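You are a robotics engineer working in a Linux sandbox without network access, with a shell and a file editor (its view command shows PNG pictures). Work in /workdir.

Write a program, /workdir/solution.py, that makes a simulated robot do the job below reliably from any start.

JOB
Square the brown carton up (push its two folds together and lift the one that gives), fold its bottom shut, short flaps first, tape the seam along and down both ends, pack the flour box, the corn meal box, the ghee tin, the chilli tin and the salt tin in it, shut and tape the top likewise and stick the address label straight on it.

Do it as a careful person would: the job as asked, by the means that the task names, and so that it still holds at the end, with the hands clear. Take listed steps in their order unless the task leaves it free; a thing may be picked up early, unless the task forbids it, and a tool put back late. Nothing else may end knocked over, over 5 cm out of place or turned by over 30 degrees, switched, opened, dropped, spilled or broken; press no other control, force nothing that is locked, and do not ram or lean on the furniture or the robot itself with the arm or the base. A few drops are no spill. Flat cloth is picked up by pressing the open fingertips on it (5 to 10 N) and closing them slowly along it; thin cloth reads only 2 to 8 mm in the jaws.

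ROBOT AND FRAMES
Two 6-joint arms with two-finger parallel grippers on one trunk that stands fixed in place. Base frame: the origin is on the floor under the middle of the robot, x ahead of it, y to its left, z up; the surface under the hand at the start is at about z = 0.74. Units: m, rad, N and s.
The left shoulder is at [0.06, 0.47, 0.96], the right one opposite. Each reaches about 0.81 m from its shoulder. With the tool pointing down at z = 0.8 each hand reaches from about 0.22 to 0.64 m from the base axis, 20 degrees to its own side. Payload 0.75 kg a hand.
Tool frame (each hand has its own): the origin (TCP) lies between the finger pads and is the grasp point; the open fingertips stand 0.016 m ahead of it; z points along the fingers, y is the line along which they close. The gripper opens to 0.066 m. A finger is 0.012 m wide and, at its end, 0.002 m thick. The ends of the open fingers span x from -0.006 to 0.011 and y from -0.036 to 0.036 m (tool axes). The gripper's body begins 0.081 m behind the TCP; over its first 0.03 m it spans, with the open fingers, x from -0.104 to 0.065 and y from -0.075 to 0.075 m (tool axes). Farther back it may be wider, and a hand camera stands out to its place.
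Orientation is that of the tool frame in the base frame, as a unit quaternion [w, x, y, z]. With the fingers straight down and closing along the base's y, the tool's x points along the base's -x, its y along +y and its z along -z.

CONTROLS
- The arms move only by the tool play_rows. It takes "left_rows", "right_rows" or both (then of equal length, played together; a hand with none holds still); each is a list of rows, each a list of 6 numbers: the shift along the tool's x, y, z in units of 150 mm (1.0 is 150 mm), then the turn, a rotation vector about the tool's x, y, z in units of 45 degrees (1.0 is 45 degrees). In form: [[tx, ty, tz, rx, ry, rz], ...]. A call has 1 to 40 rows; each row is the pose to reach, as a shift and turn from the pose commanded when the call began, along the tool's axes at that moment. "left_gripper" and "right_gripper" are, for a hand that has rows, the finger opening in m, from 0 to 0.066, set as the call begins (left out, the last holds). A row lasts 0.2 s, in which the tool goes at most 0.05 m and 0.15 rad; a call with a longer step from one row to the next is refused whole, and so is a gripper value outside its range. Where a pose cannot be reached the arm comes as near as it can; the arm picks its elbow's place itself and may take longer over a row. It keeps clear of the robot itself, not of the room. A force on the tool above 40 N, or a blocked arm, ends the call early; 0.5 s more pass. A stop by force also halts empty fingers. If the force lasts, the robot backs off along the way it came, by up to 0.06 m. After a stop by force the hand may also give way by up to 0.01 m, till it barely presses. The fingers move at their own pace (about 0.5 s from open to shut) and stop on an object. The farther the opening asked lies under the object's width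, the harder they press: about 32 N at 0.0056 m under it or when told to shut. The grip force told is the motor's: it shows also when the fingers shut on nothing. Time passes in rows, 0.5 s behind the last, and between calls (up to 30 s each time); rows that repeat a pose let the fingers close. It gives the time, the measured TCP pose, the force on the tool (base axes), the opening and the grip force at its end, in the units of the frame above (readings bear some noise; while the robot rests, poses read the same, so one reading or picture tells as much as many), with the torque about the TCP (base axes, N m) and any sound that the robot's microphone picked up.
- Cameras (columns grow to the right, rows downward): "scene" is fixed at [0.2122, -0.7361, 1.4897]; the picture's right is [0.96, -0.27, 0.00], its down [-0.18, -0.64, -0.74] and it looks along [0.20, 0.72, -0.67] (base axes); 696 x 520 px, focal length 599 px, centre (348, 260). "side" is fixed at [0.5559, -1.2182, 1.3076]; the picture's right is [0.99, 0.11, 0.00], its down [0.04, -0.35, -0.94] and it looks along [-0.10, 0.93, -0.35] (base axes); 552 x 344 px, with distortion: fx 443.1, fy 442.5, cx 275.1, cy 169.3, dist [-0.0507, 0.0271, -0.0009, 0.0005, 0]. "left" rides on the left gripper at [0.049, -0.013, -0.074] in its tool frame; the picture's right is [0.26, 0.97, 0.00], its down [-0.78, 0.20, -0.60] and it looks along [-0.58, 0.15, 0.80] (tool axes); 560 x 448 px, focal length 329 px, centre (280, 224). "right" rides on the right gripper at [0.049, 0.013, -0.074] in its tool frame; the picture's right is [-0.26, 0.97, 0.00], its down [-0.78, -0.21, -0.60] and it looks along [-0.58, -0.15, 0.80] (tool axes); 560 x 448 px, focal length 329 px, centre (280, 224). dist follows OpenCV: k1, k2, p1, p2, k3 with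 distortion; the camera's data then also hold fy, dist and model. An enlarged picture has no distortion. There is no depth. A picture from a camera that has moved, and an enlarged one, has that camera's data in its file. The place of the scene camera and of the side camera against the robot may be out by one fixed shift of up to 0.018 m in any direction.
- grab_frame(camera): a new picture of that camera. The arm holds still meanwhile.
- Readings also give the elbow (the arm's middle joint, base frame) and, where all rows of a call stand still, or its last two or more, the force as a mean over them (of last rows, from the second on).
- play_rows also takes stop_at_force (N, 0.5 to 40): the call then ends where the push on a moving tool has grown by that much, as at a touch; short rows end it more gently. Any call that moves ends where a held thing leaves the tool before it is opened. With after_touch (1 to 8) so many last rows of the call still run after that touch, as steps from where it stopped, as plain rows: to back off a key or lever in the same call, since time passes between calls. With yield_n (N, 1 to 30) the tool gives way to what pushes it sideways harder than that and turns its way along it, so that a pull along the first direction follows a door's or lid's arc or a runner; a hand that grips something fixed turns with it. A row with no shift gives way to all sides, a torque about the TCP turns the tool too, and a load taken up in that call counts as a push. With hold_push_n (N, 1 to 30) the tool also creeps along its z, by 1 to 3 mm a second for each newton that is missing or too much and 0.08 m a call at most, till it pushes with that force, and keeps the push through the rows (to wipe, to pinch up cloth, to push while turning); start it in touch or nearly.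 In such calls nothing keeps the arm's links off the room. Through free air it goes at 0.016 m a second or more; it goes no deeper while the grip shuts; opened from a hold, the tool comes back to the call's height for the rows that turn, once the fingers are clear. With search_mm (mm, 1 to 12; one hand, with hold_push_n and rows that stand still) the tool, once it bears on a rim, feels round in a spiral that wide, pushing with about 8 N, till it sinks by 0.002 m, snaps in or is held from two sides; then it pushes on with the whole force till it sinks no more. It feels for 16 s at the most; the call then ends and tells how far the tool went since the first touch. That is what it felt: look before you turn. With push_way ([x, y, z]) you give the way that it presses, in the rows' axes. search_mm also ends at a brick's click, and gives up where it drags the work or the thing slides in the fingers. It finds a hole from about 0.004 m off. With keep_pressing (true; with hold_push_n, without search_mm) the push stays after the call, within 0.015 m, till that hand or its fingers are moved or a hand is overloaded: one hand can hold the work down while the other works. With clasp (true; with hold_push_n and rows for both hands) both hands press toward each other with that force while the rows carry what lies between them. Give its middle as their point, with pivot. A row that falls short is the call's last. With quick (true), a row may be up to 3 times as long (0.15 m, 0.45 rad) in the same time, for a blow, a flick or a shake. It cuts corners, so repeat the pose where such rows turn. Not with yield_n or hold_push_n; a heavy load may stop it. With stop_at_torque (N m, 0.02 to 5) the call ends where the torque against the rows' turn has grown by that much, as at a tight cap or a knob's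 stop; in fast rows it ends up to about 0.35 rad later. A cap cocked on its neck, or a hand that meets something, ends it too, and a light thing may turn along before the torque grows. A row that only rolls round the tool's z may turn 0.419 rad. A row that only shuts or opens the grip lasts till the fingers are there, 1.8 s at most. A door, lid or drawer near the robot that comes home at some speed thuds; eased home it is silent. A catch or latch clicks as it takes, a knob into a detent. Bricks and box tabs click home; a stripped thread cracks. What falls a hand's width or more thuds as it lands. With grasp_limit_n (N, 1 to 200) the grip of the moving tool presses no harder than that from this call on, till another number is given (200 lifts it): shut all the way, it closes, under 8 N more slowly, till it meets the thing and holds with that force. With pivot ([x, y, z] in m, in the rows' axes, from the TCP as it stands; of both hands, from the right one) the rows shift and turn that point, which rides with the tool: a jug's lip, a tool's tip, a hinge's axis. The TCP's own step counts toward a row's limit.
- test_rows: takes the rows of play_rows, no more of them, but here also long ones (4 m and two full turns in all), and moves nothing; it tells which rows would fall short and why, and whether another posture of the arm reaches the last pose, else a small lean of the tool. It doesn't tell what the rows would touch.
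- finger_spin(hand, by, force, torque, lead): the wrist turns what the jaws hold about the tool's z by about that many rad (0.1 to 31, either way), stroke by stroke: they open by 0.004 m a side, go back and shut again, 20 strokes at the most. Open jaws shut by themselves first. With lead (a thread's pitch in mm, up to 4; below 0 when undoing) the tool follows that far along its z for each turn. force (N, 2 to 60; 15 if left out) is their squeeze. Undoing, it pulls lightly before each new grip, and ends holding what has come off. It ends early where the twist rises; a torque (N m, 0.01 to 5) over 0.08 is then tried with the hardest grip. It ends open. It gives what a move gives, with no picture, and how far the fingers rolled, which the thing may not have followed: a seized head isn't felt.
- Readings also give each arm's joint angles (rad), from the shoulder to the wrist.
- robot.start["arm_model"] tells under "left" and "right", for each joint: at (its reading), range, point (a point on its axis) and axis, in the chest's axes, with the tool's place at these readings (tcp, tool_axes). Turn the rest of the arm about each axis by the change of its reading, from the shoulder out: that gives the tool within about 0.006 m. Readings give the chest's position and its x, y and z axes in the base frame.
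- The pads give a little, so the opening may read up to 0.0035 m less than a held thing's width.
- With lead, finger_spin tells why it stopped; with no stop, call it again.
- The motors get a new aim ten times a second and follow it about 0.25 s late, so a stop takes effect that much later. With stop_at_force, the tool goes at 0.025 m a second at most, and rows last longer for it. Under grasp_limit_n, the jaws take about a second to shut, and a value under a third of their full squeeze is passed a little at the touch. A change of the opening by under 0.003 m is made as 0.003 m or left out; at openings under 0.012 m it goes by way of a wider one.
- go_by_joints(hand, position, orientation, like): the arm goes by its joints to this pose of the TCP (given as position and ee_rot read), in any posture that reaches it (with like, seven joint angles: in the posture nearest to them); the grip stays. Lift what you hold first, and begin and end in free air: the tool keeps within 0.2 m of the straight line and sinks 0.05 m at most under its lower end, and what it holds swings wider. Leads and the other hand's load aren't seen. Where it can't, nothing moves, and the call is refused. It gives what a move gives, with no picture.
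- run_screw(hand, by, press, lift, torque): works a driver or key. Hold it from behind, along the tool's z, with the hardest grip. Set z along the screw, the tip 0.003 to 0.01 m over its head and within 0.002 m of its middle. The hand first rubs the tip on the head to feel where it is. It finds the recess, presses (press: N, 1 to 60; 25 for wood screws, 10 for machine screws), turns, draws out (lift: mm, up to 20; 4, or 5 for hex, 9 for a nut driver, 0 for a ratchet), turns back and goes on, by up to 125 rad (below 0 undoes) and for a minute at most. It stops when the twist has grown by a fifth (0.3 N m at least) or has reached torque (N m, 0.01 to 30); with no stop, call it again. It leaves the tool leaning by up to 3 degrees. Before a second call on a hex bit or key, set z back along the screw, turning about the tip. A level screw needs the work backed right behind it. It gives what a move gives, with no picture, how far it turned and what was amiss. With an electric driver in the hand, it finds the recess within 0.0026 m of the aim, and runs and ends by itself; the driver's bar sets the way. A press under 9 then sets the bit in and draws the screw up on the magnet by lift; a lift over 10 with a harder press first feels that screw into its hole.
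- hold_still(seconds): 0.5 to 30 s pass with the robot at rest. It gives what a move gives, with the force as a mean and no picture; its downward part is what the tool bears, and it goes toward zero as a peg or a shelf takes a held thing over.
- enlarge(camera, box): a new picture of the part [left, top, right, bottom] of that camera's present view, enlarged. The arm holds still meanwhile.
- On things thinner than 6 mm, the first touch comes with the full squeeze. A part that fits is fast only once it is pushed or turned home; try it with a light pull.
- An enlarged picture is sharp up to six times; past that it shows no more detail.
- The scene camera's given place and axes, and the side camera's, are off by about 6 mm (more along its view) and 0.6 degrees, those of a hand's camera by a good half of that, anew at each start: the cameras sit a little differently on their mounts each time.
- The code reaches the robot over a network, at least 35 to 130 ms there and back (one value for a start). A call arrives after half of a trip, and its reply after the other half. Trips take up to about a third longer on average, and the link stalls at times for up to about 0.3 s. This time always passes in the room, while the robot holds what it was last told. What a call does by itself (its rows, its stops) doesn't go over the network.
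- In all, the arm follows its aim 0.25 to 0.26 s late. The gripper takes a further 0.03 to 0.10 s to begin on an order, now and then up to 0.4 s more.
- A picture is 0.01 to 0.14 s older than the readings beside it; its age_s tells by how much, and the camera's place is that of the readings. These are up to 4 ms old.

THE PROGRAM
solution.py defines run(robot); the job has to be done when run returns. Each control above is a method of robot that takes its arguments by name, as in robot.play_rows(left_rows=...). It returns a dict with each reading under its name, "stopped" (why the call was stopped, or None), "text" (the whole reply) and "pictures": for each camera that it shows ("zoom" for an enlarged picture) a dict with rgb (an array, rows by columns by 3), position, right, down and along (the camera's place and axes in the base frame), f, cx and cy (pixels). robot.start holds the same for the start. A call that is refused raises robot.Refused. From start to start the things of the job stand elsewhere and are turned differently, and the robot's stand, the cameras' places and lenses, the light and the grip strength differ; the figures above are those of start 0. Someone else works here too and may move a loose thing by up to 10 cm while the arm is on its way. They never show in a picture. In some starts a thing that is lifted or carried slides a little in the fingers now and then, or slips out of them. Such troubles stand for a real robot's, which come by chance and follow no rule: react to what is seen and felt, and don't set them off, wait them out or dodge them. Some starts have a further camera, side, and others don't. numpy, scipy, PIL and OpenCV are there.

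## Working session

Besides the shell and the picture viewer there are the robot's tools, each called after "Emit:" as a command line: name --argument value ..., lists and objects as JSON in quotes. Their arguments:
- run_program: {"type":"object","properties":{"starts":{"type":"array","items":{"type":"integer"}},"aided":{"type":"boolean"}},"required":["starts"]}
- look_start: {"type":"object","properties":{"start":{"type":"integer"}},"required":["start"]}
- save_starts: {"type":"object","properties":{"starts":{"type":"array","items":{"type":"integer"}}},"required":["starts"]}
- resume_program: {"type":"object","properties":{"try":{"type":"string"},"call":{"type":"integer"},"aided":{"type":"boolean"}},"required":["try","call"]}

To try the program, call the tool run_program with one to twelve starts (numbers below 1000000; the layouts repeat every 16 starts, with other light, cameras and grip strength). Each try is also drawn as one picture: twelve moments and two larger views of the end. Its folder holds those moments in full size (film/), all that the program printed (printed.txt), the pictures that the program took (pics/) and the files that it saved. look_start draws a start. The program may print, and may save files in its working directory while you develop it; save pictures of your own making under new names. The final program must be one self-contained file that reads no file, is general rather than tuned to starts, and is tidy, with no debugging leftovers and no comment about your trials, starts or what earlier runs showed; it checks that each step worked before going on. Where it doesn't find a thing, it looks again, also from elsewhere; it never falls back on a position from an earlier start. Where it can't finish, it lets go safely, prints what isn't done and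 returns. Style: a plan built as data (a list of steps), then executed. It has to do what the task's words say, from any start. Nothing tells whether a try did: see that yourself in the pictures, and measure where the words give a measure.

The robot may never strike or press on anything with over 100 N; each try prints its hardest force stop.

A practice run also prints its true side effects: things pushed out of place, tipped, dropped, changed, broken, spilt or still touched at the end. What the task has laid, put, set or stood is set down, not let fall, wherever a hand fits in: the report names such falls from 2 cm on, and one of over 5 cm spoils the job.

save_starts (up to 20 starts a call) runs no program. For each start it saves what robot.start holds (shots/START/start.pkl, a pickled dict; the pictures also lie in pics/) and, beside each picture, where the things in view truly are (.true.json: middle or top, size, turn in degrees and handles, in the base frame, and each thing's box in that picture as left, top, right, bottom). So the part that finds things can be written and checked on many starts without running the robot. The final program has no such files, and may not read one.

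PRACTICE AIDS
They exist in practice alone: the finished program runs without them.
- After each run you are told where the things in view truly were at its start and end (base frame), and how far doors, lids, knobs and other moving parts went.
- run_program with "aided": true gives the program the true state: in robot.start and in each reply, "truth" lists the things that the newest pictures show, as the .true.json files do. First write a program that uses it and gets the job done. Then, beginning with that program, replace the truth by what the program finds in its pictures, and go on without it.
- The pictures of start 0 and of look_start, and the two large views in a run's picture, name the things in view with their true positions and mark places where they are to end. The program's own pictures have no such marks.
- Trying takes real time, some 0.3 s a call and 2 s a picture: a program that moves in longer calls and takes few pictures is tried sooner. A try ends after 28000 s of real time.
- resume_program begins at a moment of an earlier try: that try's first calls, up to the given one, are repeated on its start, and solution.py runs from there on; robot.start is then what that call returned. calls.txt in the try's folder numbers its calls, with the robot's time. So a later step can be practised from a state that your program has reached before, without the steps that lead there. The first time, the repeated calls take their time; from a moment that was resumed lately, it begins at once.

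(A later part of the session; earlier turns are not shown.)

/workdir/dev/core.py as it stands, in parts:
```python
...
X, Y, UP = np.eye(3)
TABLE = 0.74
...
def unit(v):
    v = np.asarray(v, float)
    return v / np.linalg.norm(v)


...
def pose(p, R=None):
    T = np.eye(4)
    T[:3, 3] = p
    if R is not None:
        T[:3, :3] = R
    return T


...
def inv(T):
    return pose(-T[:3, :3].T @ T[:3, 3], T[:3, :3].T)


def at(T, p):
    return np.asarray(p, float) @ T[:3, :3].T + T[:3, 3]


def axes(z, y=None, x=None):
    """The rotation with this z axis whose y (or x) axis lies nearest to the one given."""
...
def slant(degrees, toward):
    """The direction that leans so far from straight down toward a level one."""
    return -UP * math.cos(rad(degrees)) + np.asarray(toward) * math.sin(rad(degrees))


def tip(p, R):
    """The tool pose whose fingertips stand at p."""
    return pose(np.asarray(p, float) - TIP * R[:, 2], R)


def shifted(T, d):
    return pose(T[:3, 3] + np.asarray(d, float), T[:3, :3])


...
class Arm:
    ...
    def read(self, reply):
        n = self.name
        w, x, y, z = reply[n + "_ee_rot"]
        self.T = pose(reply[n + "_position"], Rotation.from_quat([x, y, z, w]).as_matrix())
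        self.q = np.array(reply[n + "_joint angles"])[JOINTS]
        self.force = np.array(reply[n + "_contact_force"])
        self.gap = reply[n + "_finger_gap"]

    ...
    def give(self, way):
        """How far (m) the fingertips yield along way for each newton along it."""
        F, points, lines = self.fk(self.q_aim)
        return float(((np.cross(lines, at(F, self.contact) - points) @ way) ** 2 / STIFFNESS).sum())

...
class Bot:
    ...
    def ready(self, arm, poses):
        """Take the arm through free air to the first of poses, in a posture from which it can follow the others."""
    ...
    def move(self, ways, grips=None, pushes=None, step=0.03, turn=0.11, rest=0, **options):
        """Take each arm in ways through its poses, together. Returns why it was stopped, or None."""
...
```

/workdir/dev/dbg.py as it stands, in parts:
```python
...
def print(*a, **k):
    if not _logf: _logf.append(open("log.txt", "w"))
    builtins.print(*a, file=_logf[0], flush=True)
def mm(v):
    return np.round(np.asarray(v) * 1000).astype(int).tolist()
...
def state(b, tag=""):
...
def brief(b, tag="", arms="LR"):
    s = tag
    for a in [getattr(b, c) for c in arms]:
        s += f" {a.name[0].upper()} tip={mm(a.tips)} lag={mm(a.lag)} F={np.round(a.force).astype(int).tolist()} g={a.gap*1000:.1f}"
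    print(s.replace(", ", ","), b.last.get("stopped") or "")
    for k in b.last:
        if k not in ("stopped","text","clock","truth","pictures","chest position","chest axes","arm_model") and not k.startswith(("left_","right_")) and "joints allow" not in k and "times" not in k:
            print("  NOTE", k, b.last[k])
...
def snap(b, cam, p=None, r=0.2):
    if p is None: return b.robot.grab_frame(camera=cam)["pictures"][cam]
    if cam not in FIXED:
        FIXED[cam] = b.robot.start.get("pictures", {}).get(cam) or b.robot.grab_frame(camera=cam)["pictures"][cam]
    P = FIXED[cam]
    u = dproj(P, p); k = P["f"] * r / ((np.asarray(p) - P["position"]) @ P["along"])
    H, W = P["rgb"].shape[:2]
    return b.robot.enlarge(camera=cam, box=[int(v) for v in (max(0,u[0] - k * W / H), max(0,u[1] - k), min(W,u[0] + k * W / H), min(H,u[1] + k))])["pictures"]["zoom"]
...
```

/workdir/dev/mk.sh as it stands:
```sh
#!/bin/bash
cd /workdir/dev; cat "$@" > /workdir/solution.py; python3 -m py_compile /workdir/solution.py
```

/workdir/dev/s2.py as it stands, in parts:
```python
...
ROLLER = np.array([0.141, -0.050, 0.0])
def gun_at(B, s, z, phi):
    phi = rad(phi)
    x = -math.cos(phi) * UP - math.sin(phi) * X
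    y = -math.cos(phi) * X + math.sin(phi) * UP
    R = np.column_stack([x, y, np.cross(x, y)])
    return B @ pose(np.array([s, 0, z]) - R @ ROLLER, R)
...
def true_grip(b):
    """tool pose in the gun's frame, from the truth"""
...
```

View /tmp/m.png

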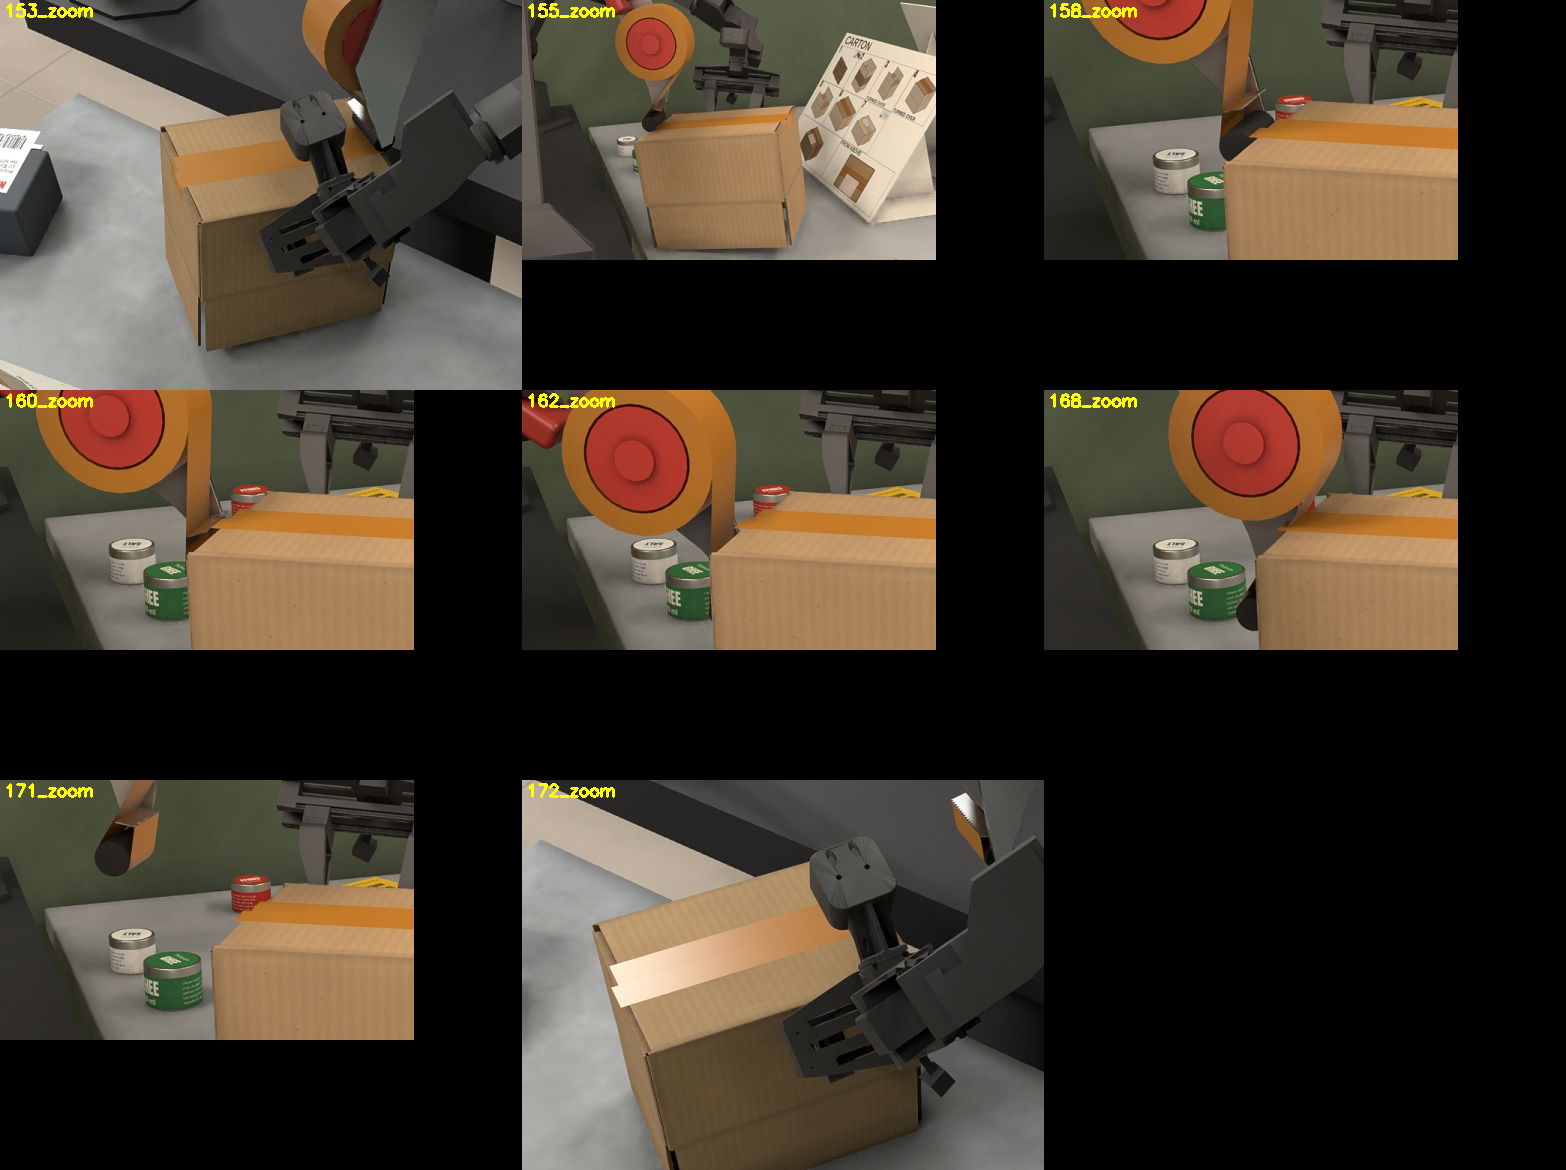

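```bash
cd /workdir/dev; grep -n "CAM\b\|def look_pose" -A8 lib0.py | head -60; cat /workdir/runs/046_start8/calls.txt | sed -n 100,150p | cut -c1-100
```

```text
96:CAM = {"left": pose([0.049, -0.013, -0.074], axes([-0.58, 0.15, 0.80], x=[0.26, 0.97, 0])),
97-       "right": pose([0.049, 0.013, -0.074], axes([-0.58, -0.15, 0.80], x=[-0.26, 0.97, 0]))}
98-
99-class Arm:
100-    def __init__(self, name, start):
101-        self.name = name
102-        self.kin = Kin(start["arm_model"][name], np.array(start["chest position"])) if "arm_model" in start else None
103-        self.read(start)
104-        self.cmd = self.T.copy()
--
193:def look_pose(name, eye, target, down):
194-    z = unit(np.array(target, float) - eye)
195:    return pose(eye, axes(z, y=down)) @ inv(CAM[name])
196-
197-def proj(P, p):
198-    d = np.asarray(p) - P["position"]
199-    return np.stack([P["cx"] + P["f"] * (d @ P["right"]) / (d @ P["along"]), P["cy"] + P["f"] * (d @ P["down"]) / (d @ P["along"])], -1)
200-
201-FIXED = {}
202-def zoom(b, cam, p, r):
203-    if cam not in FIXED:
100 243.9 s play_rows
101 247.1 s play_rows
102 248.4 s play_rows
103 250.1 s play_rows
104 251.2 s play_rows
105 252.4 s play_rows
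106 252.5 s enlarge
107 252.5 s enlarge
108 253.3 s go_by_joints
109 254.4 s hold_still
110 256.2 s play_rows
111 257.6 s play_rows
112 259.7 s play_rows
113 261.5 s play_rows
114 262.9 s play_rows
115 264.7 s play_rows
116 265.9 s play_rows
117 268.8 s play_rows
118 274.4 s play_rows
119 277.6 s play_rows
120 279.4 s play_rows
121 279.5 s grab_frame
122 279.6 s enlarge
123 279.7 s grab_frame
124 279.7 s enlarge
125 282.7 s play_rows
126 284.5 s play_rows
127 284.6 s enlarge
128 286.2 s play_rows
129 286.3 s enlarge
130 287.7 s play_rows
131 287.7 s enlarge
132 289.1 s play_rows
133 290.3 s play_rows
134 291.5 s play_rows
135 292.7 s play_rows
136 293.9 s play_rows
137 293.9 s enlarge
138 297.8 s play_rows
139 297.8 s enlarge
140 297.9 s enlarge
```

```bash
cd /workdir/dev; cat >> dbg.py <<'EOF'
CAM = {"left": pose([0.049, -0.013, -0.074], axes([-0.58, 0.15, 0.80], x=[0.26, 0.97, 0])),
       "right": pose([0.049, 0.013, -0.074], axes([-0.58, -0.15, 0.80], x=[-0.26, 0.97, 0]))}
def look_pose(name, eye, target, down):
    z = unit(np.array(target, float) - eye)
    return pose(eye, axes(z, y=down)) @ inv(CAM[name])
EOF
cat > e18.py <<'EOF'
RESUME = 46
def main(b):
    L, R = b.L, b.R
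    B, H = b.memo["B"], b.memo["H"]; lead = B[:3, 0]; top = 0.1788; rim = 0.9165 - TABLE
    def go(pts, push, tag, **k):
        b.move({R: [gun_at(B, s, top + z, phi) @ H for s, z, phi in pts]}, pushes={R: push}, step=k.pop("step", 0.008), **k)
        h = true_grip(b); roll = at(inv(B), at(R.T @ inv(h), ROLLER)) - top * UP
        brief(b, f"{tag} t={b.last['clock']} roller={mm(roll)}", "R")
    look = lambda s, z: snap(b, "side", at(B, [s, 0, top + z]), 0.09)
    side = lambda z, s=0.0: B @ tip([s, -0.05, top + z], axes(slant(48, Y), x=-Y))
    b.ready(L, [shifted(side(0.04), -0.04 * B[:3, 1]), side(0)])
    b.move({L: side(0.004)}, grips={L: 0.05}, pushes={L: -14 * UP}, step=0.01); state(b, "side"); brief(b)
    for s, phi in ((0.0, 16), (0.03, 20), (0.06, 24), (0.09, 28)):
        go([(s, 0.016, phi)], -7 * UP, "top"); state(b)
    go([(0.108, 0.014, 35), (0.119, 0.008, 45)], -4 * UP, "edge"); state(b)
    go([(0.124, -0.004, 55)], -2 * UP - 3 * lead, "edge"); state(b)
    go([(0.124, -0.03, 58)], -2 * UP - 4 * lead, "wall"); state(b)
    go([(0.124, -0.06, 58)], -2 * UP - 4 * lead, "wall"); state(b); look(0.11, 0)
    for s in (0.13, 0.14, 0.15, 0.16, 0.17):
        go([(s, -0.06, 58)], 0 * UP, f"off {s}"); state(b)
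        if "snap" in b.last.get("heard", ""): break
    look(0.11, 0)
    go([(0.17, -0.04, 40), (0.17, 0.04, 30)], 0 * UP, f"away"); state(b); look(0.11, 0)
    b.move({R: shifted(R.aim, [0.1, -0.3, 0.0])})
    b.move({L: [side(0.04), shifted(side(0.08), 0.1 * Y)]})
    T = look_pose("left", at(B, [0.28, -0.03, top + 0.1]), at(B, [0.11, 0, top - 0.03]), -UP)
    b.ready(L, [T]); snap(b, "left"); snap(b, "scene", at(B, top * UP), 0.15)
EOF
./mk.sh core.py dbg.py s1.py s2.py e18.py
```

```text
(no output)
```

Emit:
resume_program --try "046_start8" --call 117 --aided true

```text
start 8: the program ran to its end; ended at 304 s after 26 calls; force stops 3, the hardest at 44 N; side effects: kit gun is still touched; picture: runs/047_start8/film.png
truly, at the start (base frame, m): brown carton middle [0.438, 0.176, 0.742], turned -90.0 degrees; flour box middle [0.456, 0.448, 0.761], turned -35.0 degrees; brown carton inside top [0.394, 0.176, 0.818], turned -90.0 degrees; corn meal box middle [0.575, 0.519, 0.761], turned 24.0 degrees; ghee tin middle [0.298, 0.356, 0.761], turned -72.0 degrees; chilli tin middle [0.446, 0.635, 0.758], turned -171.0 degrees; salt tin middle [0.28, 0.47, 0.758], turned 159.0 degrees; address label middle [0.438, -0.37, 0.815], turned -64.0 degrees; brown carton back bottom flap middle [0.35, 0.026, 0.751], turned to 0.0 degrees (shut 90.0, open 0.0); brown carton right bottom flap middle [0.354, -0.004, 0.744], turned to -0.0 degrees (shut 90.0, open 0.0); brown carton front bottom flap middle [0.349, 0.176, 0.742], turned to 0.0 degrees (shut 90.0, open 0.0); brown carton back wall middle [0.439, 0.026, 0.751], turned to 178.0 degrees (shut 90.0, open 0.0); brown carton left bottom flap middle [0.353, 0.206, 0.748], turned to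 0.0 degrees (shut 90.0, open 0.0); brown carton right wall middle [0.439, -0.004, 0.744], turned to 2.0 degrees (shut 90.0, open 0.0); brown carton left wall middle [0.438, 0.206, 0.748], turned to 2.0 degrees (shut 90.0, open 0.0); brown carton back top flap middle [0.527, 0.026, 0.751], turned to 0.0 degrees (shut 90.0, open 0.0)
truly, at the end (base frame, m): brown carton middle [0.332, -0.086, 0.866], turned -29.0 degrees; flour box middle [0.456, 0.448, 0.761], turned -35.0 degrees; brown carton inside top [0.369, -0.019, 0.911], turned -29.0 degrees; corn meal box middle [0.575, 0.519, 0.761], turned 24.0 degrees; ghee tin middle [0.298, 0.356, 0.761], turned -72.0 degrees; chilli tin middle [0.446, 0.635, 0.758], turned -171.0 degrees; salt tin middle [0.28, 0.47, 0.758], turned 159.0 degrees; address label middle [0.438, -0.37, 0.815], turned -64.0 degrees; red tape gun middle [0.136, 0.115, 0.899], turned -31.0 degrees; brown carton left bottom flap middle [0.31, 0.012, 0.911], turned to 92.6 degrees (shut 90.0, open 0.0); brown carton left wall middle [0.277, 0.031, 0.866], turned to 87.8 degrees (shut 90.0, open 0.0); brown carton back bottom flap middle [0.392, 0.012, 0.917], turned to 90.3 degrees (shut 90.0, open 0.0); brown carton front bottom flap middle [0.35, -0.053, 0.917], turned to 90.4 degrees (shut 90.0, open 0.0); brown carton back wall middle [0.41, 0.046, 0.866], turned to 92.2 degrees (shut 90.0, open 0.0); brown carton left top flap middle [0.277, 0.031, 0.781], turned to 0.0 degrees (shut 90.0, open 0.0); brown carton right bottom flap middle [0.432, -0.052, 0.913], turned to 90.7 degrees (shut 90.0, open 0.0)
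truly, parts that move: brown carton back bottom flap turns from 90 (shut) to 0 (open) degrees: 0 at the start, 0 to 90.4 on the way, 90.3 at the end; brown carton right bottom flap turns from 90 (shut) to 0 (open) degrees: -0 at the start, -0 to 91.2 on the way, 90.7 at the end; brown carton front bottom flap turns from 90 (shut) to 0 (open) degrees: 0 at the start, 0 to 90.4 on the way, 90.4 at the end; brown carton back wall turns from 90 (shut) to 0 (open) degrees: 178 at the start, 92.2 to 178 on the way, 92.2 at the end; brown carton left bottom flap turns from 90 (shut) to 0 (open) degrees: 0 at the start, 0 to 93 on the way, 92.6 at the end; brown carton right wall turns from 90 (shut) to 0 (open) degrees: 2 at the start, 2 to 87.8 on the way, 87.8 at the end; brown carton left wall turns from 90 (shut) to 0 (open) degrees: 2 at the start, 2 to 87.8 on the way, 87.8 at the end; brown carton back top flap turns from 90 (shut) to 0 (open) degrees: 0 at the start, -8.6 to 0 on the way, -6.1 at the end
```

```bash
cd /workdir; dev/lg 200 | grep -v "grip: tips"; python3 dev/mont.py l -c 3 -s 0.75 $(cd runs/$(ls runs | tail -1); ls pics/*zoom.png pics/*left.png| tail -5)
```

```text
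resumed at 268.8 268.8
    side Bb=90 Bt=-9 C[321, -84, 866] y-27 t90 Fb=90 L=88 Lb=93 Rb=91
 L tip=[390,66,900] lag=[-1,-11,22] F=[2,0,2] g=50.2 R tip=[406,15,1113] lag=[13,-6,4] F=[5,5,1] g=22.0 
top t=276.1 roller=[1,8,12] R tip=[363,35,1113] lag=[0,1,3] F=[7,12,5] g=21.7 
     Bb=90 Bt=-8 C[321, -83, 866] y-27 t90 Fb=90 L=88 Lb=93 Rb=91
top t=278.0 roller=[30,4,13] R tip=[327,56,1111] lag=[-2,0,3] F=[-4,-15,-5] g=21.7 
     Bb=90 Bt=-7 C[322, -83, 866] y-27 t90 Fb=90 L=88 Lb=93 Rb=91
top t=279.8 roller=[57,3,12] R tip=[290,74,1109] lag=[-2,1,3] F=[-2,-16,-5] g=21.7 
     Bb=90 Bt=-7 C[322, -83, 866] y-27 t90 Fb=90 L=88 Lb=93 Rb=91
top t=281.6 roller=[91,3,12] R tip=[250,95,1106] lag=[0,-1,3] F=[0,-17,-5] g=21.7 
  NOTE heard snap
     Bb=90 Bt=-7 C[322, -83, 866] y-27 t90 Fb=90 L=88 Lb=93 Rb=91
edge t=284.6 roller=[128,9,-7] R tip=[175,130,1067] lag=[5,0,11] F=[2,-24,-11] g=21.7 
     Bb=90 Bt=-6 C[322, -82, 866] y-27 t90 Fb=90 L=88 Lb=93 Rb=91
edge t=286.5 roller=[108,5,-6] R tip=[169,140,1044] lag=[-15,3,2] F=[1,-5,-3] g=22.0 
     Bb=90 Bt=-6 C[327, -84, 866] y-28 t90 Fb=90 L=88 Lb=93 Rb=91
wall t=288.0 roller=[102,2,-31] R tip=[169,143,1011] lag=[-21,4,1] F=[-1,2,1] g=21.7 
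     Bb=90 Bt=-6 C[331, -86, 866] y-29 t90 Fb=90 L=88 Lb=93 Rb=91
wall t=289.4 roller=[102,4,-62] R tip=[169,142,981] lag=[-21,5,2] F=[-1,4,1] g=21.7 
     Bb=90 Bt=-6 C[332, -86, 866] y-29 t90 Fb=90 L=88 Lb=93 Rb=91
off 0.13 t=290.6 roller=[133,2,-62] R tip=[140,150,983] lag=[3,-1,0] F=[2,-12,-5] g=21.7 
     Bb=90 Bt=-6 C[332, -86, 866] y-29 t90 Fb=90 L=88 Lb=93 Rb=91
off 0.14 t=291.6 roller=[139,2,-60] R tip=[134,154,984] lag=[0,0,-1] F=[6,-26,-5] g=21.7 
     Bb=90 Bt=-6 C[332, -86, 866] y-29 t90 Fb=90 L=88 Lb=93 Rb=91
off 0.15 t=292.6 roller=[148,3,-60] R tip=[126,158,984] lag=[-1,0,-2] F=[6,-27,-6] g=21.7 
     Bb=90 Bt=-6 C[332, -86, 866] y-29 t90 Fb=90 L=88 Lb=93 Rb=91
off 0.16 t=293.6 roller=[159,2,-59] R tip=[116,163,985] lag=[0,-1,-2] F=[7,-27,-6] g=21.7 
     Bb=90 Bt=-6 C[332, -86, 866] y-29 t90 Fb=90 L=88 Lb=93 Rb=91
off 0.17 t=294.8 roller=[170,1,-60] R tip=[107,168,984] lag=[1,-1,-1] F=[6,-25,-3] g=21.7 
     Bb=90 Bt=-6 C[332, -86, 866] y-29 t90 Fb=90 L=88 Lb=93 Rb=91
away t=296.0 roller=[169,8,-84] R tip=[109,166,962] lag=[0,0,0] F=[7,-25,-4] g=21.7 stopped in row 3 (right hand): the force on the tool passed its limit at 40 N (the readings are from after the stop)
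  NOTE stops so far 1, the hardest at 40 N
  NOTE stopped in row 3 (right hand) the force on the tool passed its limit at 40 N (the readings are from after the stop); the commanded pose is now the measured one
     Bb=90 Bt=-6 C[332, -86, 866] y-29 t90 Fb=90 L=88 Lb=93 Rb=91
/workdir/runs/047_start8 5 (780, 1566, 3)
```

View /tmp/m.png

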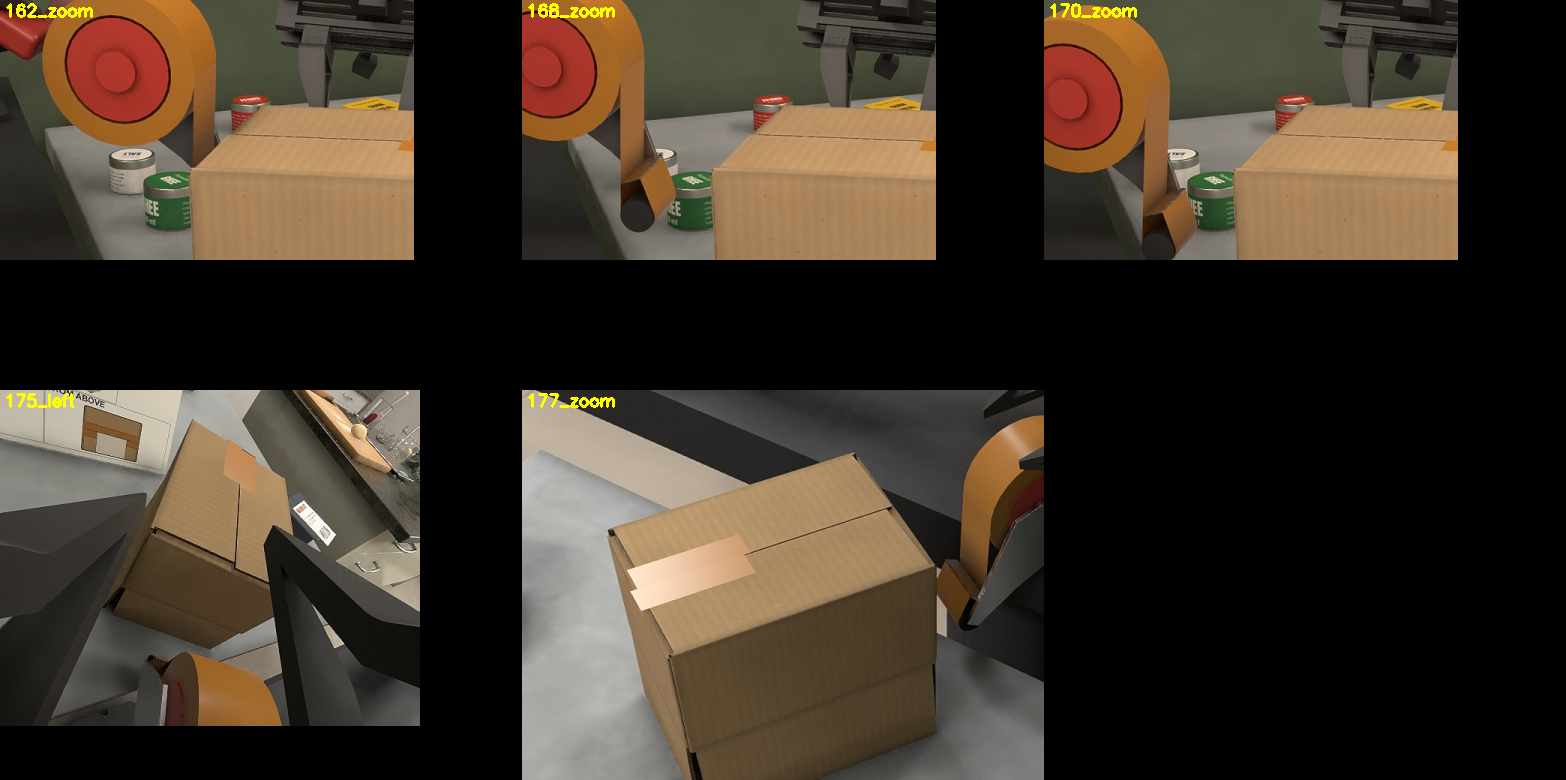

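```bash
cd /workdir/dev; python3 - <<'EOF'
s = open('e18.py').read()
s = s.replace('''    b.ready(L, [shifted(side(0.04), -0.04 * B[:3, 1]), side(0)])
''', '''    b.ready(L, [shifted(side(0.05), -0.04 * B[:3, 1]), side(0)])
    b.move({L: side(0.025)}, grips={L: 0.05})
''')
s = s.replace('''    for s in (0.13, 0.14, 0.15, 0.16, 0.17):
        go([(s, -0.06, 58)], 0 * UP, f"off {s}"); state(b)
''', '''    for phi in (50, 42, 34, 26):
        go([(0.124, -0.06, phi)], -2 * UP - 3 * lead, f"cut {phi}"); state(b)
''')
s = s.replace("go([(0.17, -0.04, 40), (0.17, 0.04, 30)]", "for p in [(0.135, -0.06, 26), (0.145, -0.06, 26), (0.145, -0.04, 26), (0.145, -0.02, 26), (0.145, 0.04, 20)]: go([p]").replace(', 0 * UP, f"away"); state(b); look(0.11, 0)', ', 0 * UP, f"away")')
open('e18.py', 'w').write(s)
EOF
./mk.sh core.py dbg.py s1.py s2.py e18.py
```

```text
(no output)
```

Emit:
resume_program --try "046_start8" --call 117 --aided true

```text
start 8: the program ran to its end; ended at 313 s after 29 calls; force stops 0; side effects: kit gun is still touched; picture: runs/048_start8/film.png
truly, at the start (base frame, m): brown carton middle [0.438, 0.176, 0.742], turned -90.0 degrees; flour box middle [0.456, 0.448, 0.761], turned -35.0 degrees; brown carton inside top [0.394, 0.176, 0.818], turned -90.0 degrees; corn meal box middle [0.575, 0.519, 0.761], turned 24.0 degrees; ghee tin middle [0.298, 0.356, 0.761], turned -72.0 degrees; chilli tin middle [0.446, 0.635, 0.758], turned -171.0 degrees; salt tin middle [0.28, 0.47, 0.758], turned 159.0 degrees; address label middle [0.438, -0.37, 0.815], turned -64.0 degrees; brown carton back bottom flap middle [0.35, 0.026, 0.751], turned to 0.0 degrees (shut 90.0, open 0.0); brown carton right bottom flap middle [0.354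, -0.004, 0.744], turned to -0.0 degrees (shut 90.0, open 0.0); brown carton front bottom flap middle [0.349, 0.176, 0.742], turned to 0.0 degrees (shut 90.0, open 0.0); brown carton back wall middle [0.439, 0.026, 0.751], turned to 178.0 degrees (shut 90.0, open 0.0); brown carton left bottom flap middle [0.353, 0.206, 0.748], turned to 0.0 degrees (shut 90.0, open 0.0); brown carton right wall middle [0.439, -0.004, 0.744], turned to 2.0 degrees (shut 90.0, open 0.0); brown carton left wall middle [0.438, 0.206, 0.748], turned to 2.0 degrees (shut 90.0, open 0.0); brown carton back top flap middle [0.527, 0.026, 0.751], turned to 0.0 degrees (shut 90.0, open 0.0)
truly, at the end (base frame, m): brown carton middle [0.334, -0.054, 0.866], turned -26.0 degrees; flour box middle [0.456, 0.448, 0.761], turned -35.0 degrees; brown carton inside top [0.368, 0.015, 0.911], turned -26.0 degrees; corn meal box middle [0.575, 0.519, 0.761], turned 24.0 degrees; ghee tin middle [0.298, 0.356, 0.761], turned -72.0 degrees; chilli tin middle [0.446, 0.635, 0.758], turned -171.0 degrees; salt tin middle [0.28, 0.47, 0.758], turned 159.0 degrees; address label middle [0.438, -0.37, 0.815], turned -64.0 degrees; red tape gun middle [0.337, -0.225, 1.106], turned -28.0 degrees; brown carton left wall middle [0.275, 0.062, 0.866], turned to 87.8 degrees (shut 90.0, open 0.0); brown carton left bottom flap middle [0.308, 0.043, 0.911], turned to 92.8 degrees (shut 90.0, open 0.0); brown carton left top flap middle [0.275, 0.062, 0.782], turned to 0.0 degrees (shut 90.0, open 0.0); brown carton front bottom flap middle [0.351, -0.019, 0.917], turned to 90.4 degrees (shut 90.0, open 0.0); brown carton back bottom flap middle [0.39, 0.047, 0.917], turned to 90.4 degrees (shut 90.0, open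 0.0); brown carton back wall middle [0.407, 0.081, 0.866], turned to 92.2 degrees (shut 90.0, open 0.0); brown carton right bottom flap middle [0.433, -0.016, 0.913], turned to 91.1 degrees (shut 90.0, open 0.0)
truly, parts that move: brown carton back bottom flap turns from 90 (shut) to 0 (open) degrees: 0 at the start, 0 to 90.4 on the way, 90.4 at the end; brown carton right bottom flap turns from 90 (shut) to 0 (open) degrees: -0 at the start, -0 to 91.1 on the way, 91.1 at the end; brown carton front bottom flap turns from 90 (shut) to 0 (open) degrees: 0 at the start, 0 to 90.4 on the way, 90.4 at the end; brown carton back wall turns from 90 (shut) to 0 (open) degrees: 178 at the start, 92.2 to 178 on the way, 92.2 at the end; brown carton left bottom flap turns from 90 (shut) to 0 (open) degrees: 0 at the start, 0 to 93 on the way, 92.8 at the end; brown carton right wall turns from 90 (shut) to 0 (open) degrees: 2 at the start, 2 to 87.8 on the way, 87.8 at the end; brown carton left wall turns from 90 (shut) to 0 (open) degrees: 2 at the start, 2 to 87.8 on the way, 87.8 at the end; brown carton back top flap turns from 90 (shut) to 0 (open) degrees: 0 at the start, 0 to 2 on the way, 2 at the end
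```

```bash
cd /workdir; dev/lg 200 | grep -v "grip: tips"; python3 dev/mont.py l -c 2 -s 0.9 $(cd runs/$(ls runs | tail -1); ls pics/*zoom.png pics/*left.png| tail -4)
```

```text
resumed at 268.8 268.8
    side Bb=90 C[332, -60, 866] y-27 t90 Fb=90 L=88 Lb=93 R=88 Rb=91
 L tip=[390,55,934] lag=[0,0,-11] F=[6,-2,33] g=49.3 R tip=[408,14,1113] lag=[11,-6,4] F=[8,9,5] g=21.7 
top t=276.4 roller=[1,6,12] R tip=[362,36,1113] lag=[1,1,3] F=[6,12,6] g=21.7 
  NOTE heard rip
     Bb=90 C[332, -60, 866] y-27 t90 Fb=90 L=88 Lb=93 R=88 Rb=91
top t=278.2 roller=[26,5,13] R tip=[326,55,1111] lag=[-1,1,4] F=[-4,-14,-6] g=21.7 
  NOTE heard rip
     Bb=90 C[332, -60, 866] y-27 t90 Fb=90 L=88 Lb=93 R=88 Rb=91
top t=280.0 roller=[58,3,12] R tip=[288,76,1108] lag=[-1,0,4] F=[-2,-15,-5] g=21.7 
  NOTE heard rip
     Bb=90 C[332, -60, 866] y-27 t90 Fb=90 L=88 Lb=93 R=88 Rb=91
top t=281.8 roller=[87,5,13] R tip=[251,93,1105] lag=[-1,1,4] F=[-1,-18,-4] g=22.0 
  NOTE heard rip
     Bb=90 C[332, -60, 866] y-27 t90 Fb=90 L=88 Lb=93 R=88 Rb=91
edge t=284.8 roller=[129,8,-6] R tip=[176,129,1068] lag=[4,0,10] F=[1,-18,-8] g=21.7 
     Bb=90 C[332, -60, 866] y-27 t90 Fb=90 L=88 Lb=93 R=88 Rb=91
edge t=286.6 roller=[117,3,-10] R tip=[163,142,1043] lag=[-9,1,3] F=[4,-26,-8] g=22.0 
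     Bb=90 C[332, -60, 866] y-27 t90 Fb=90 L=88 Lb=93 R=88 Rb=91
wall t=288.2 roller=[117,2,-36] R tip=[158,144,1011] lag=[-10,2,2] F=[-2,-2,0] g=22.0 
     Bb=90 C[332, -60, 866] y-27 t90 Fb=90 L=88 Lb=93 R=88 Rb=91
wall t=289.6 roller=[118,5,-68] R tip=[157,144,981] lag=[-9,2,2] F=[-3,4,0] g=22.0 
     Bb=90 C[332, -60, 866] y-27 t90 Fb=90 L=88 Lb=93 R=88 Rb=91
cut 50 t=291.4 roller=[118,4,-68] R tip=[174,136,995] lag=[-9,2,5] F=[-5,28,-5] g=22.0 
     Bb=90 C[332, -60, 866] y-27 t90 Fb=90 L=88 Lb=93 R=88 Rb=91
cut 42 t=292.8 roller=[118,4,-67] R tip=[192,127,1011] lag=[-8,2,4] F=[-4,27,-2] g=22.0 
     Bb=90 C[332, -60, 866] y-27 t90 Fb=90 L=88 Lb=93 R=88 Rb=91
cut 34 t=294.2 roller=[124,2,-63] R tip=[204,118,1026] lag=[-1,0,0] F=[-4,25,0] g=22.0 
     Bb=90 C[332, -60, 866] y-27 t90 Fb=90 L=88 Lb=93 R=88 Rb=91
cut 26 t=295.6 roller=[134,4,-60] R tip=[219,110,1038] lag=[5,-3,-3] F=[-4,24,2] g=22.0 
     Bb=90 C[332, -60, 866] y-27 t90 Fb=90 L=88 Lb=93 R=88 Rb=91
away t=296.9 roller=[142,4,-63] R tip=[215,113,1034] lag=[-1,0,0] F=[0,-19,-8] g=22.0 
away t=297.9 roller=[151,4,-63] R tip=[205,117,1034] lag=[1,0,1] F=[1,-19,-9] g=22.0 
away t=299.1 roller=[152,4,-43] R tip=[205,118,1054] lag=[1,-1,0] F=[0,-17,-11] g=22.0 
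away t=300.2 roller=[153,4,-24] R tip=[204,117,1074] lag=[2,-1,1] F=[0,-21,-10] g=22.0 
away t=302.6 roller=[148,3,37] R tip=[225,107,1137] lag=[-2,1,1] F=[-2,-24,-17] g=22.0 
/workdir/runs/048_start8 4 (936, 1252, 3)
```

View /tmp/m.png

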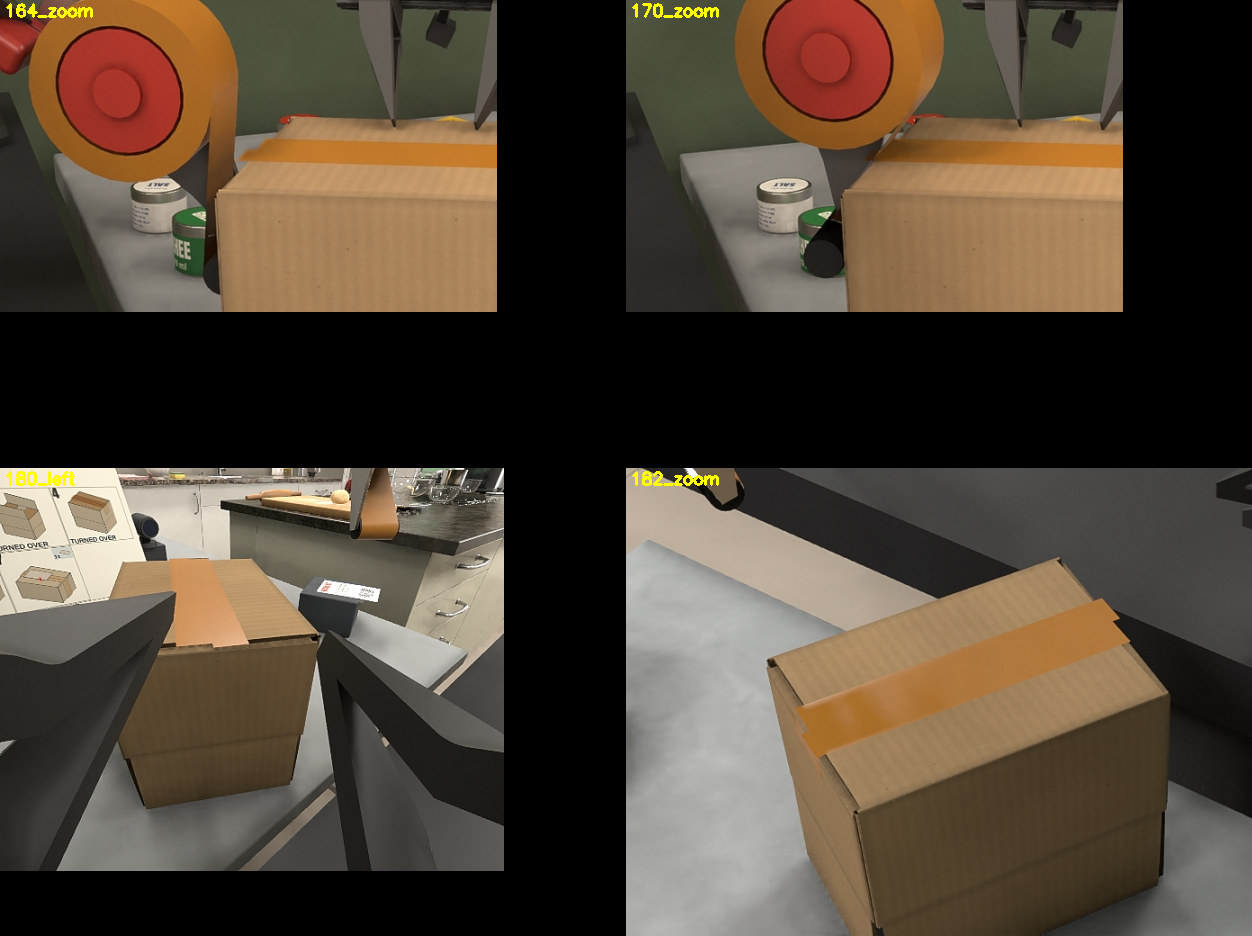

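```bash
cd /workdir/dev; grep -n "281.8" ../runs/048_start8/calls.txt; cat > e19.py <<'EOF'
RESUME = 48
def main(b):
    L, R = b.L, b.R
    B, H = b.memo["B"], b.memo["H"]; lead = B[:3, 0]; top = 0.1788; rim = 0.9165 - TABLE
    def go(pts, push, tag, **k):
        b.move({R: [gun_at(B, s, top + z, phi) @ H for s, z, phi in pts]}, pushes={R: push}, step=k.pop("step", 0.008), **k)
        h = true_grip(b); roll = at(inv(B), at(R.T @ inv(h), ROLLER)) - top * UP
        brief(b, f"{tag} t={b.last['clock']} roller={mm(roll)}", "R")
    look = lambda s, z: snap(b, "side", at(B, [s, 0, top + z]), 0.06)
    side = lambda z, s=0.0: B @ tip([s, -0.05, top + z], axes(slant(48, Y), x=-Y))
    print("give", R.give(lead), R.give(UP))
    go([(0.10, 0.016, 60)], -7 * UP, "lean"); look(0.11, 0)
    go([(0.110, 0.012, 62)], -6 * UP - 1 * lead, "edge")
    go([(0.116, 0.004, 62)], -5 * UP - 3 * lead, "edge")
    go([(0.118, -0.006, 62)], -3 * UP - 5 * lead, "edge"); state(b); look(0.11, 0)
    for z in (-0.02, -0.035, -0.05, -0.065):
        go([(0.118, z, 60)], -1 * UP - 5 * lead, "wall"); state(b)
    look(0.11, -0.03)
    for phi in (50, 42, 34, 26):
        go([(0.118, -0.065, phi)], -1 * UP - 4 * lead, f"cut {phi}"); state(b)
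        if "snap" in b.last.get("heard", ""): break
    look(0.11, -0.03)
    for p in [(0.145, -0.06, 26), (0.145, -0.02, 26), (0.145, 0.04, 20)]: go([p], 0 * UP, f"away")
    b.move({R: shifted(R.aim, [0.1, -0.3, 0.0])}); brief(b)
    b.move({L: [side(0.04), shifted(side(0.08), 0.1 * Y)]})
    T = look_pose("left", at(B, [0.28, -0.03, top + 0.1]), at(B, [0.11, 0, top - 0.03]), -UP)
    b.ready(L, [T]); snap(b, "left"); snap(b, "scene", at(B, top * UP), 0.15)
EOF
./mk.sh core.py dbg.py s1.py s2.py e19.py
```

```text
124:124 281.8 s play_rows
```

Emit:
resume_program --try "048_start8" --call 124 --aided true

```text
start 8: the program ran to its end; ended at 316 s after 26 calls; force stops 0; side effects: kit gun is still touched; picture: runs/049_start8/film.png
truly, at the start (base frame, m): brown carton middle [0.438, 0.176, 0.742], turned -90.0 degrees; flour box middle [0.456, 0.448, 0.761], turned -35.0 degrees; brown carton inside top [0.394, 0.176, 0.818], turned -90.0 degrees; corn meal box middle [0.575, 0.519, 0.761], turned 24.0 degrees; ghee tin middle [0.298, 0.356, 0.761], turned -72.0 degrees; chilli tin middle [0.446, 0.635, 0.758], turned -171.0 degrees; salt tin middle [0.28, 0.47, 0.758], turned 159.0 degrees; address label middle [0.438, -0.37, 0.815], turned -64.0 degrees; brown carton back bottom flap middle [0.35, 0.026, 0.751], turned to 0.0 degrees (shut 90.0, open 0.0); brown carton right bottom flap middle [0.354, -0.004, 0.744], turned to -0.0 degrees (shut 90.0, open 0.0); brown carton front bottom flap middle [0.349, 0.176, 0.742], turned to 0.0 degrees (shut 90.0, open 0.0); brown carton back wall middle [0.439, 0.026, 0.751], turned to 178.0 degrees (shut 90.0, open 0.0); brown carton left bottom flap middle [0.353, 0.206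, 0.748], turned to 0.0 degrees (shut 90.0, open 0.0); brown carton right wall middle [0.439, -0.004, 0.744], turned to 2.0 degrees (shut 90.0, open 0.0); brown carton left wall middle [0.438, 0.206, 0.748], turned to 2.0 degrees (shut 90.0, open 0.0); brown carton back top flap middle [0.527, 0.026, 0.751], turned to 0.0 degrees (shut 90.0, open 0.0)
truly, at the end (base frame, m): brown carton middle [0.333, -0.054, 0.866], turned -26.0 degrees; flour box middle [0.456, 0.448, 0.761], turned -35.0 degrees; brown carton inside top [0.367, 0.015, 0.911], turned -26.0 degrees; corn meal box middle [0.575, 0.519, 0.761], turned 24.0 degrees; ghee tin middle [0.298, 0.356, 0.761], turned -72.0 degrees; chilli tin middle [0.446, 0.635, 0.758], turned -171.0 degrees; salt tin middle [0.28, 0.47, 0.758], turned 159.0 degrees; address label middle [0.438, -0.37, 0.815], turned -64.0 degrees; red tape gun middle [0.332, -0.231, 1.109], turned -54.0 degrees; brown carton left wall middle [0.274, 0.061, 0.866], turned to 87.8 degrees (shut 90.0, open 0.0); brown carton left bottom flap middle [0.307, 0.043, 0.911], turned to 93.0 degrees (shut 90.0, open 0.0); brown carton left top flap middle [0.274, 0.061, 0.782], turned to 0.0 degrees (shut 90.0, open 0.0); brown carton front bottom flap middle [0.35, -0.019, 0.917], turned to 90.4 degrees (shut 90.0, open 0.0); brown carton back bottom flap middle [0.389, 0.047, 0.917], turned to 90.4 degrees (shut 90.0, open 0.0); brown carton back wall middle [0.406, 0.082, 0.866], turned to 92.2 degrees (shut 90.0, open 0.0); brown carton right bottom flap middle [0.432, -0.015, 0.913], turned to 91.1 degrees (shut 90.0, open 0.0)
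truly, parts that move: brown carton back bottom flap turns from 90 (shut) to 0 (open) degrees: 0 at the start, 0 to 90.4 on the way, 90.4 at the end; brown carton right bottom flap turns from 90 (shut) to 0 (open) degrees: -0 at the start, -0 to 91.1 on the way, 91.1 at the end; brown carton front bottom flap turns from 90 (shut) to 0 (open) degrees: 0 at the start, 0 to 90.4 on the way, 90.4 at the end; brown carton back wall turns from 90 (shut) to 0 (open) degrees: 178 at the start, 92.2 to 178 on the way, 92.2 at the end; brown carton left bottom flap turns from 90 (shut) to 0 (open) degrees: 0 at the start, 0 to 93 on the way, 93 at the end; brown carton right wall turns from 90 (shut) to 0 (open) degrees: 2 at the start, 2 to 87.8 on the way, 87.8 at the end; brown carton left wall turns from 90 (shut) to 0 (open) degrees: 2 at the start, 2 to 87.8 on the way, 87.8 at the end; brown carton back top flap turns from 90 (shut) to 0 (open) degrees: 0 at the start, 0 to 1.9 on the way, 1.9 at the end
```

```bash
cd /workdir; dev/lg 200 | grep -v "grip: tips\|Bb=90 C.33[1-3], -6[01]"; python3 dev/mont.py l -c 3 -s 0.8 $(cd runs/$(ls runs | tail -1); ls pics/*zoom.png pics/*left.png| tail -6)
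```

```text
resumed at 281.8 281.8
give 0.009626349007895253 0.002544585168751949
lean t=285.4 roller=[93,7,13] R tip=[166,136,1044] lag=[0,1,10] F=[4,-22,-1] g=22.3 
edge t=286.9 roller=[98,8,13] R tip=[159,142,1038] lag=[-6,2,8] F=[6,-25,-3] g=22.3 
edge t=287.9 roller=[94,7,13] R tip=[162,143,1034] lag=[-14,4,3] F=[4,-18,-1] g=22.3 
edge t=288.9 roller=[80,6,12] R tip=[174,142,1030] lag=[-28,6,-3] F=[0,4,4] g=22.3 
wall t=290.2 roller=[75,3,13] R tip=[179,140,1029] lag=[-29,6,-11] F=[-5,29,1] g=22.3 
  NOTE heard rip
wall t=291.1 roller=[69,3,13] R tip=[179,141,1019] lag=[-29,5,-16] F=[-3,11,6] g=23.2 
  NOTE heard rip
wall t=292.1 roller=[62,1,14] R tip=[180,141,1009] lag=[-30,4,-20] F=[-2,5,10] g=23.9 
wall t=293.1 roller=[58,3,12] R tip=[180,143,993] lag=[-31,2,-20] F=[-1,6,9] g=25.4 
cut 50 t=295.0 roller=[52,7,14] R tip=[194,131,1019] lag=[-24,4,-23] F=[-3,20,7] g=26.4 
cut 42 t=296.4 roller=[41,9,13] R tip=[213,121,1035] lag=[-25,4,-26] F=[-2,20,8] g=26.7 
cut 34 t=297.8 roller=[32,10,12] R tip=[233,111,1051] lag=[-24,5,-30] F=[-2,16,11] g=27.3 
cut 26 t=299.2 roller=[22,9,12] R tip=[254,98,1067] lag=[-24,6,-37] F=[-1,12,14] g=27.9 
away t=300.8 roller=[54,15,12] R tip=[218,116,1058] lag=[-12,1,-24] F=[2,-14,6] g=30.7 
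away t=302.6 roller=[157,42,-16] R tip=[204,117,1074] lag=[2,0,0] F=[0,-16,-9] g=22.0 
  NOTE heard snap
away t=305.1 roller=[149,33,42] R tip=[225,107,1137] lag=[-2,1,1] F=[-1,-23,-16] g=22.0 
 L tip=[390,55,934] lag=[0,0,-11] F=[-1,3,31] g=49.3 R tip=[324,-191,1137] lag=[-1,-1,2] F=[4,8,1] g=22.0 
/workdir/runs/049_start8 6 (832, 1671, 3)
```

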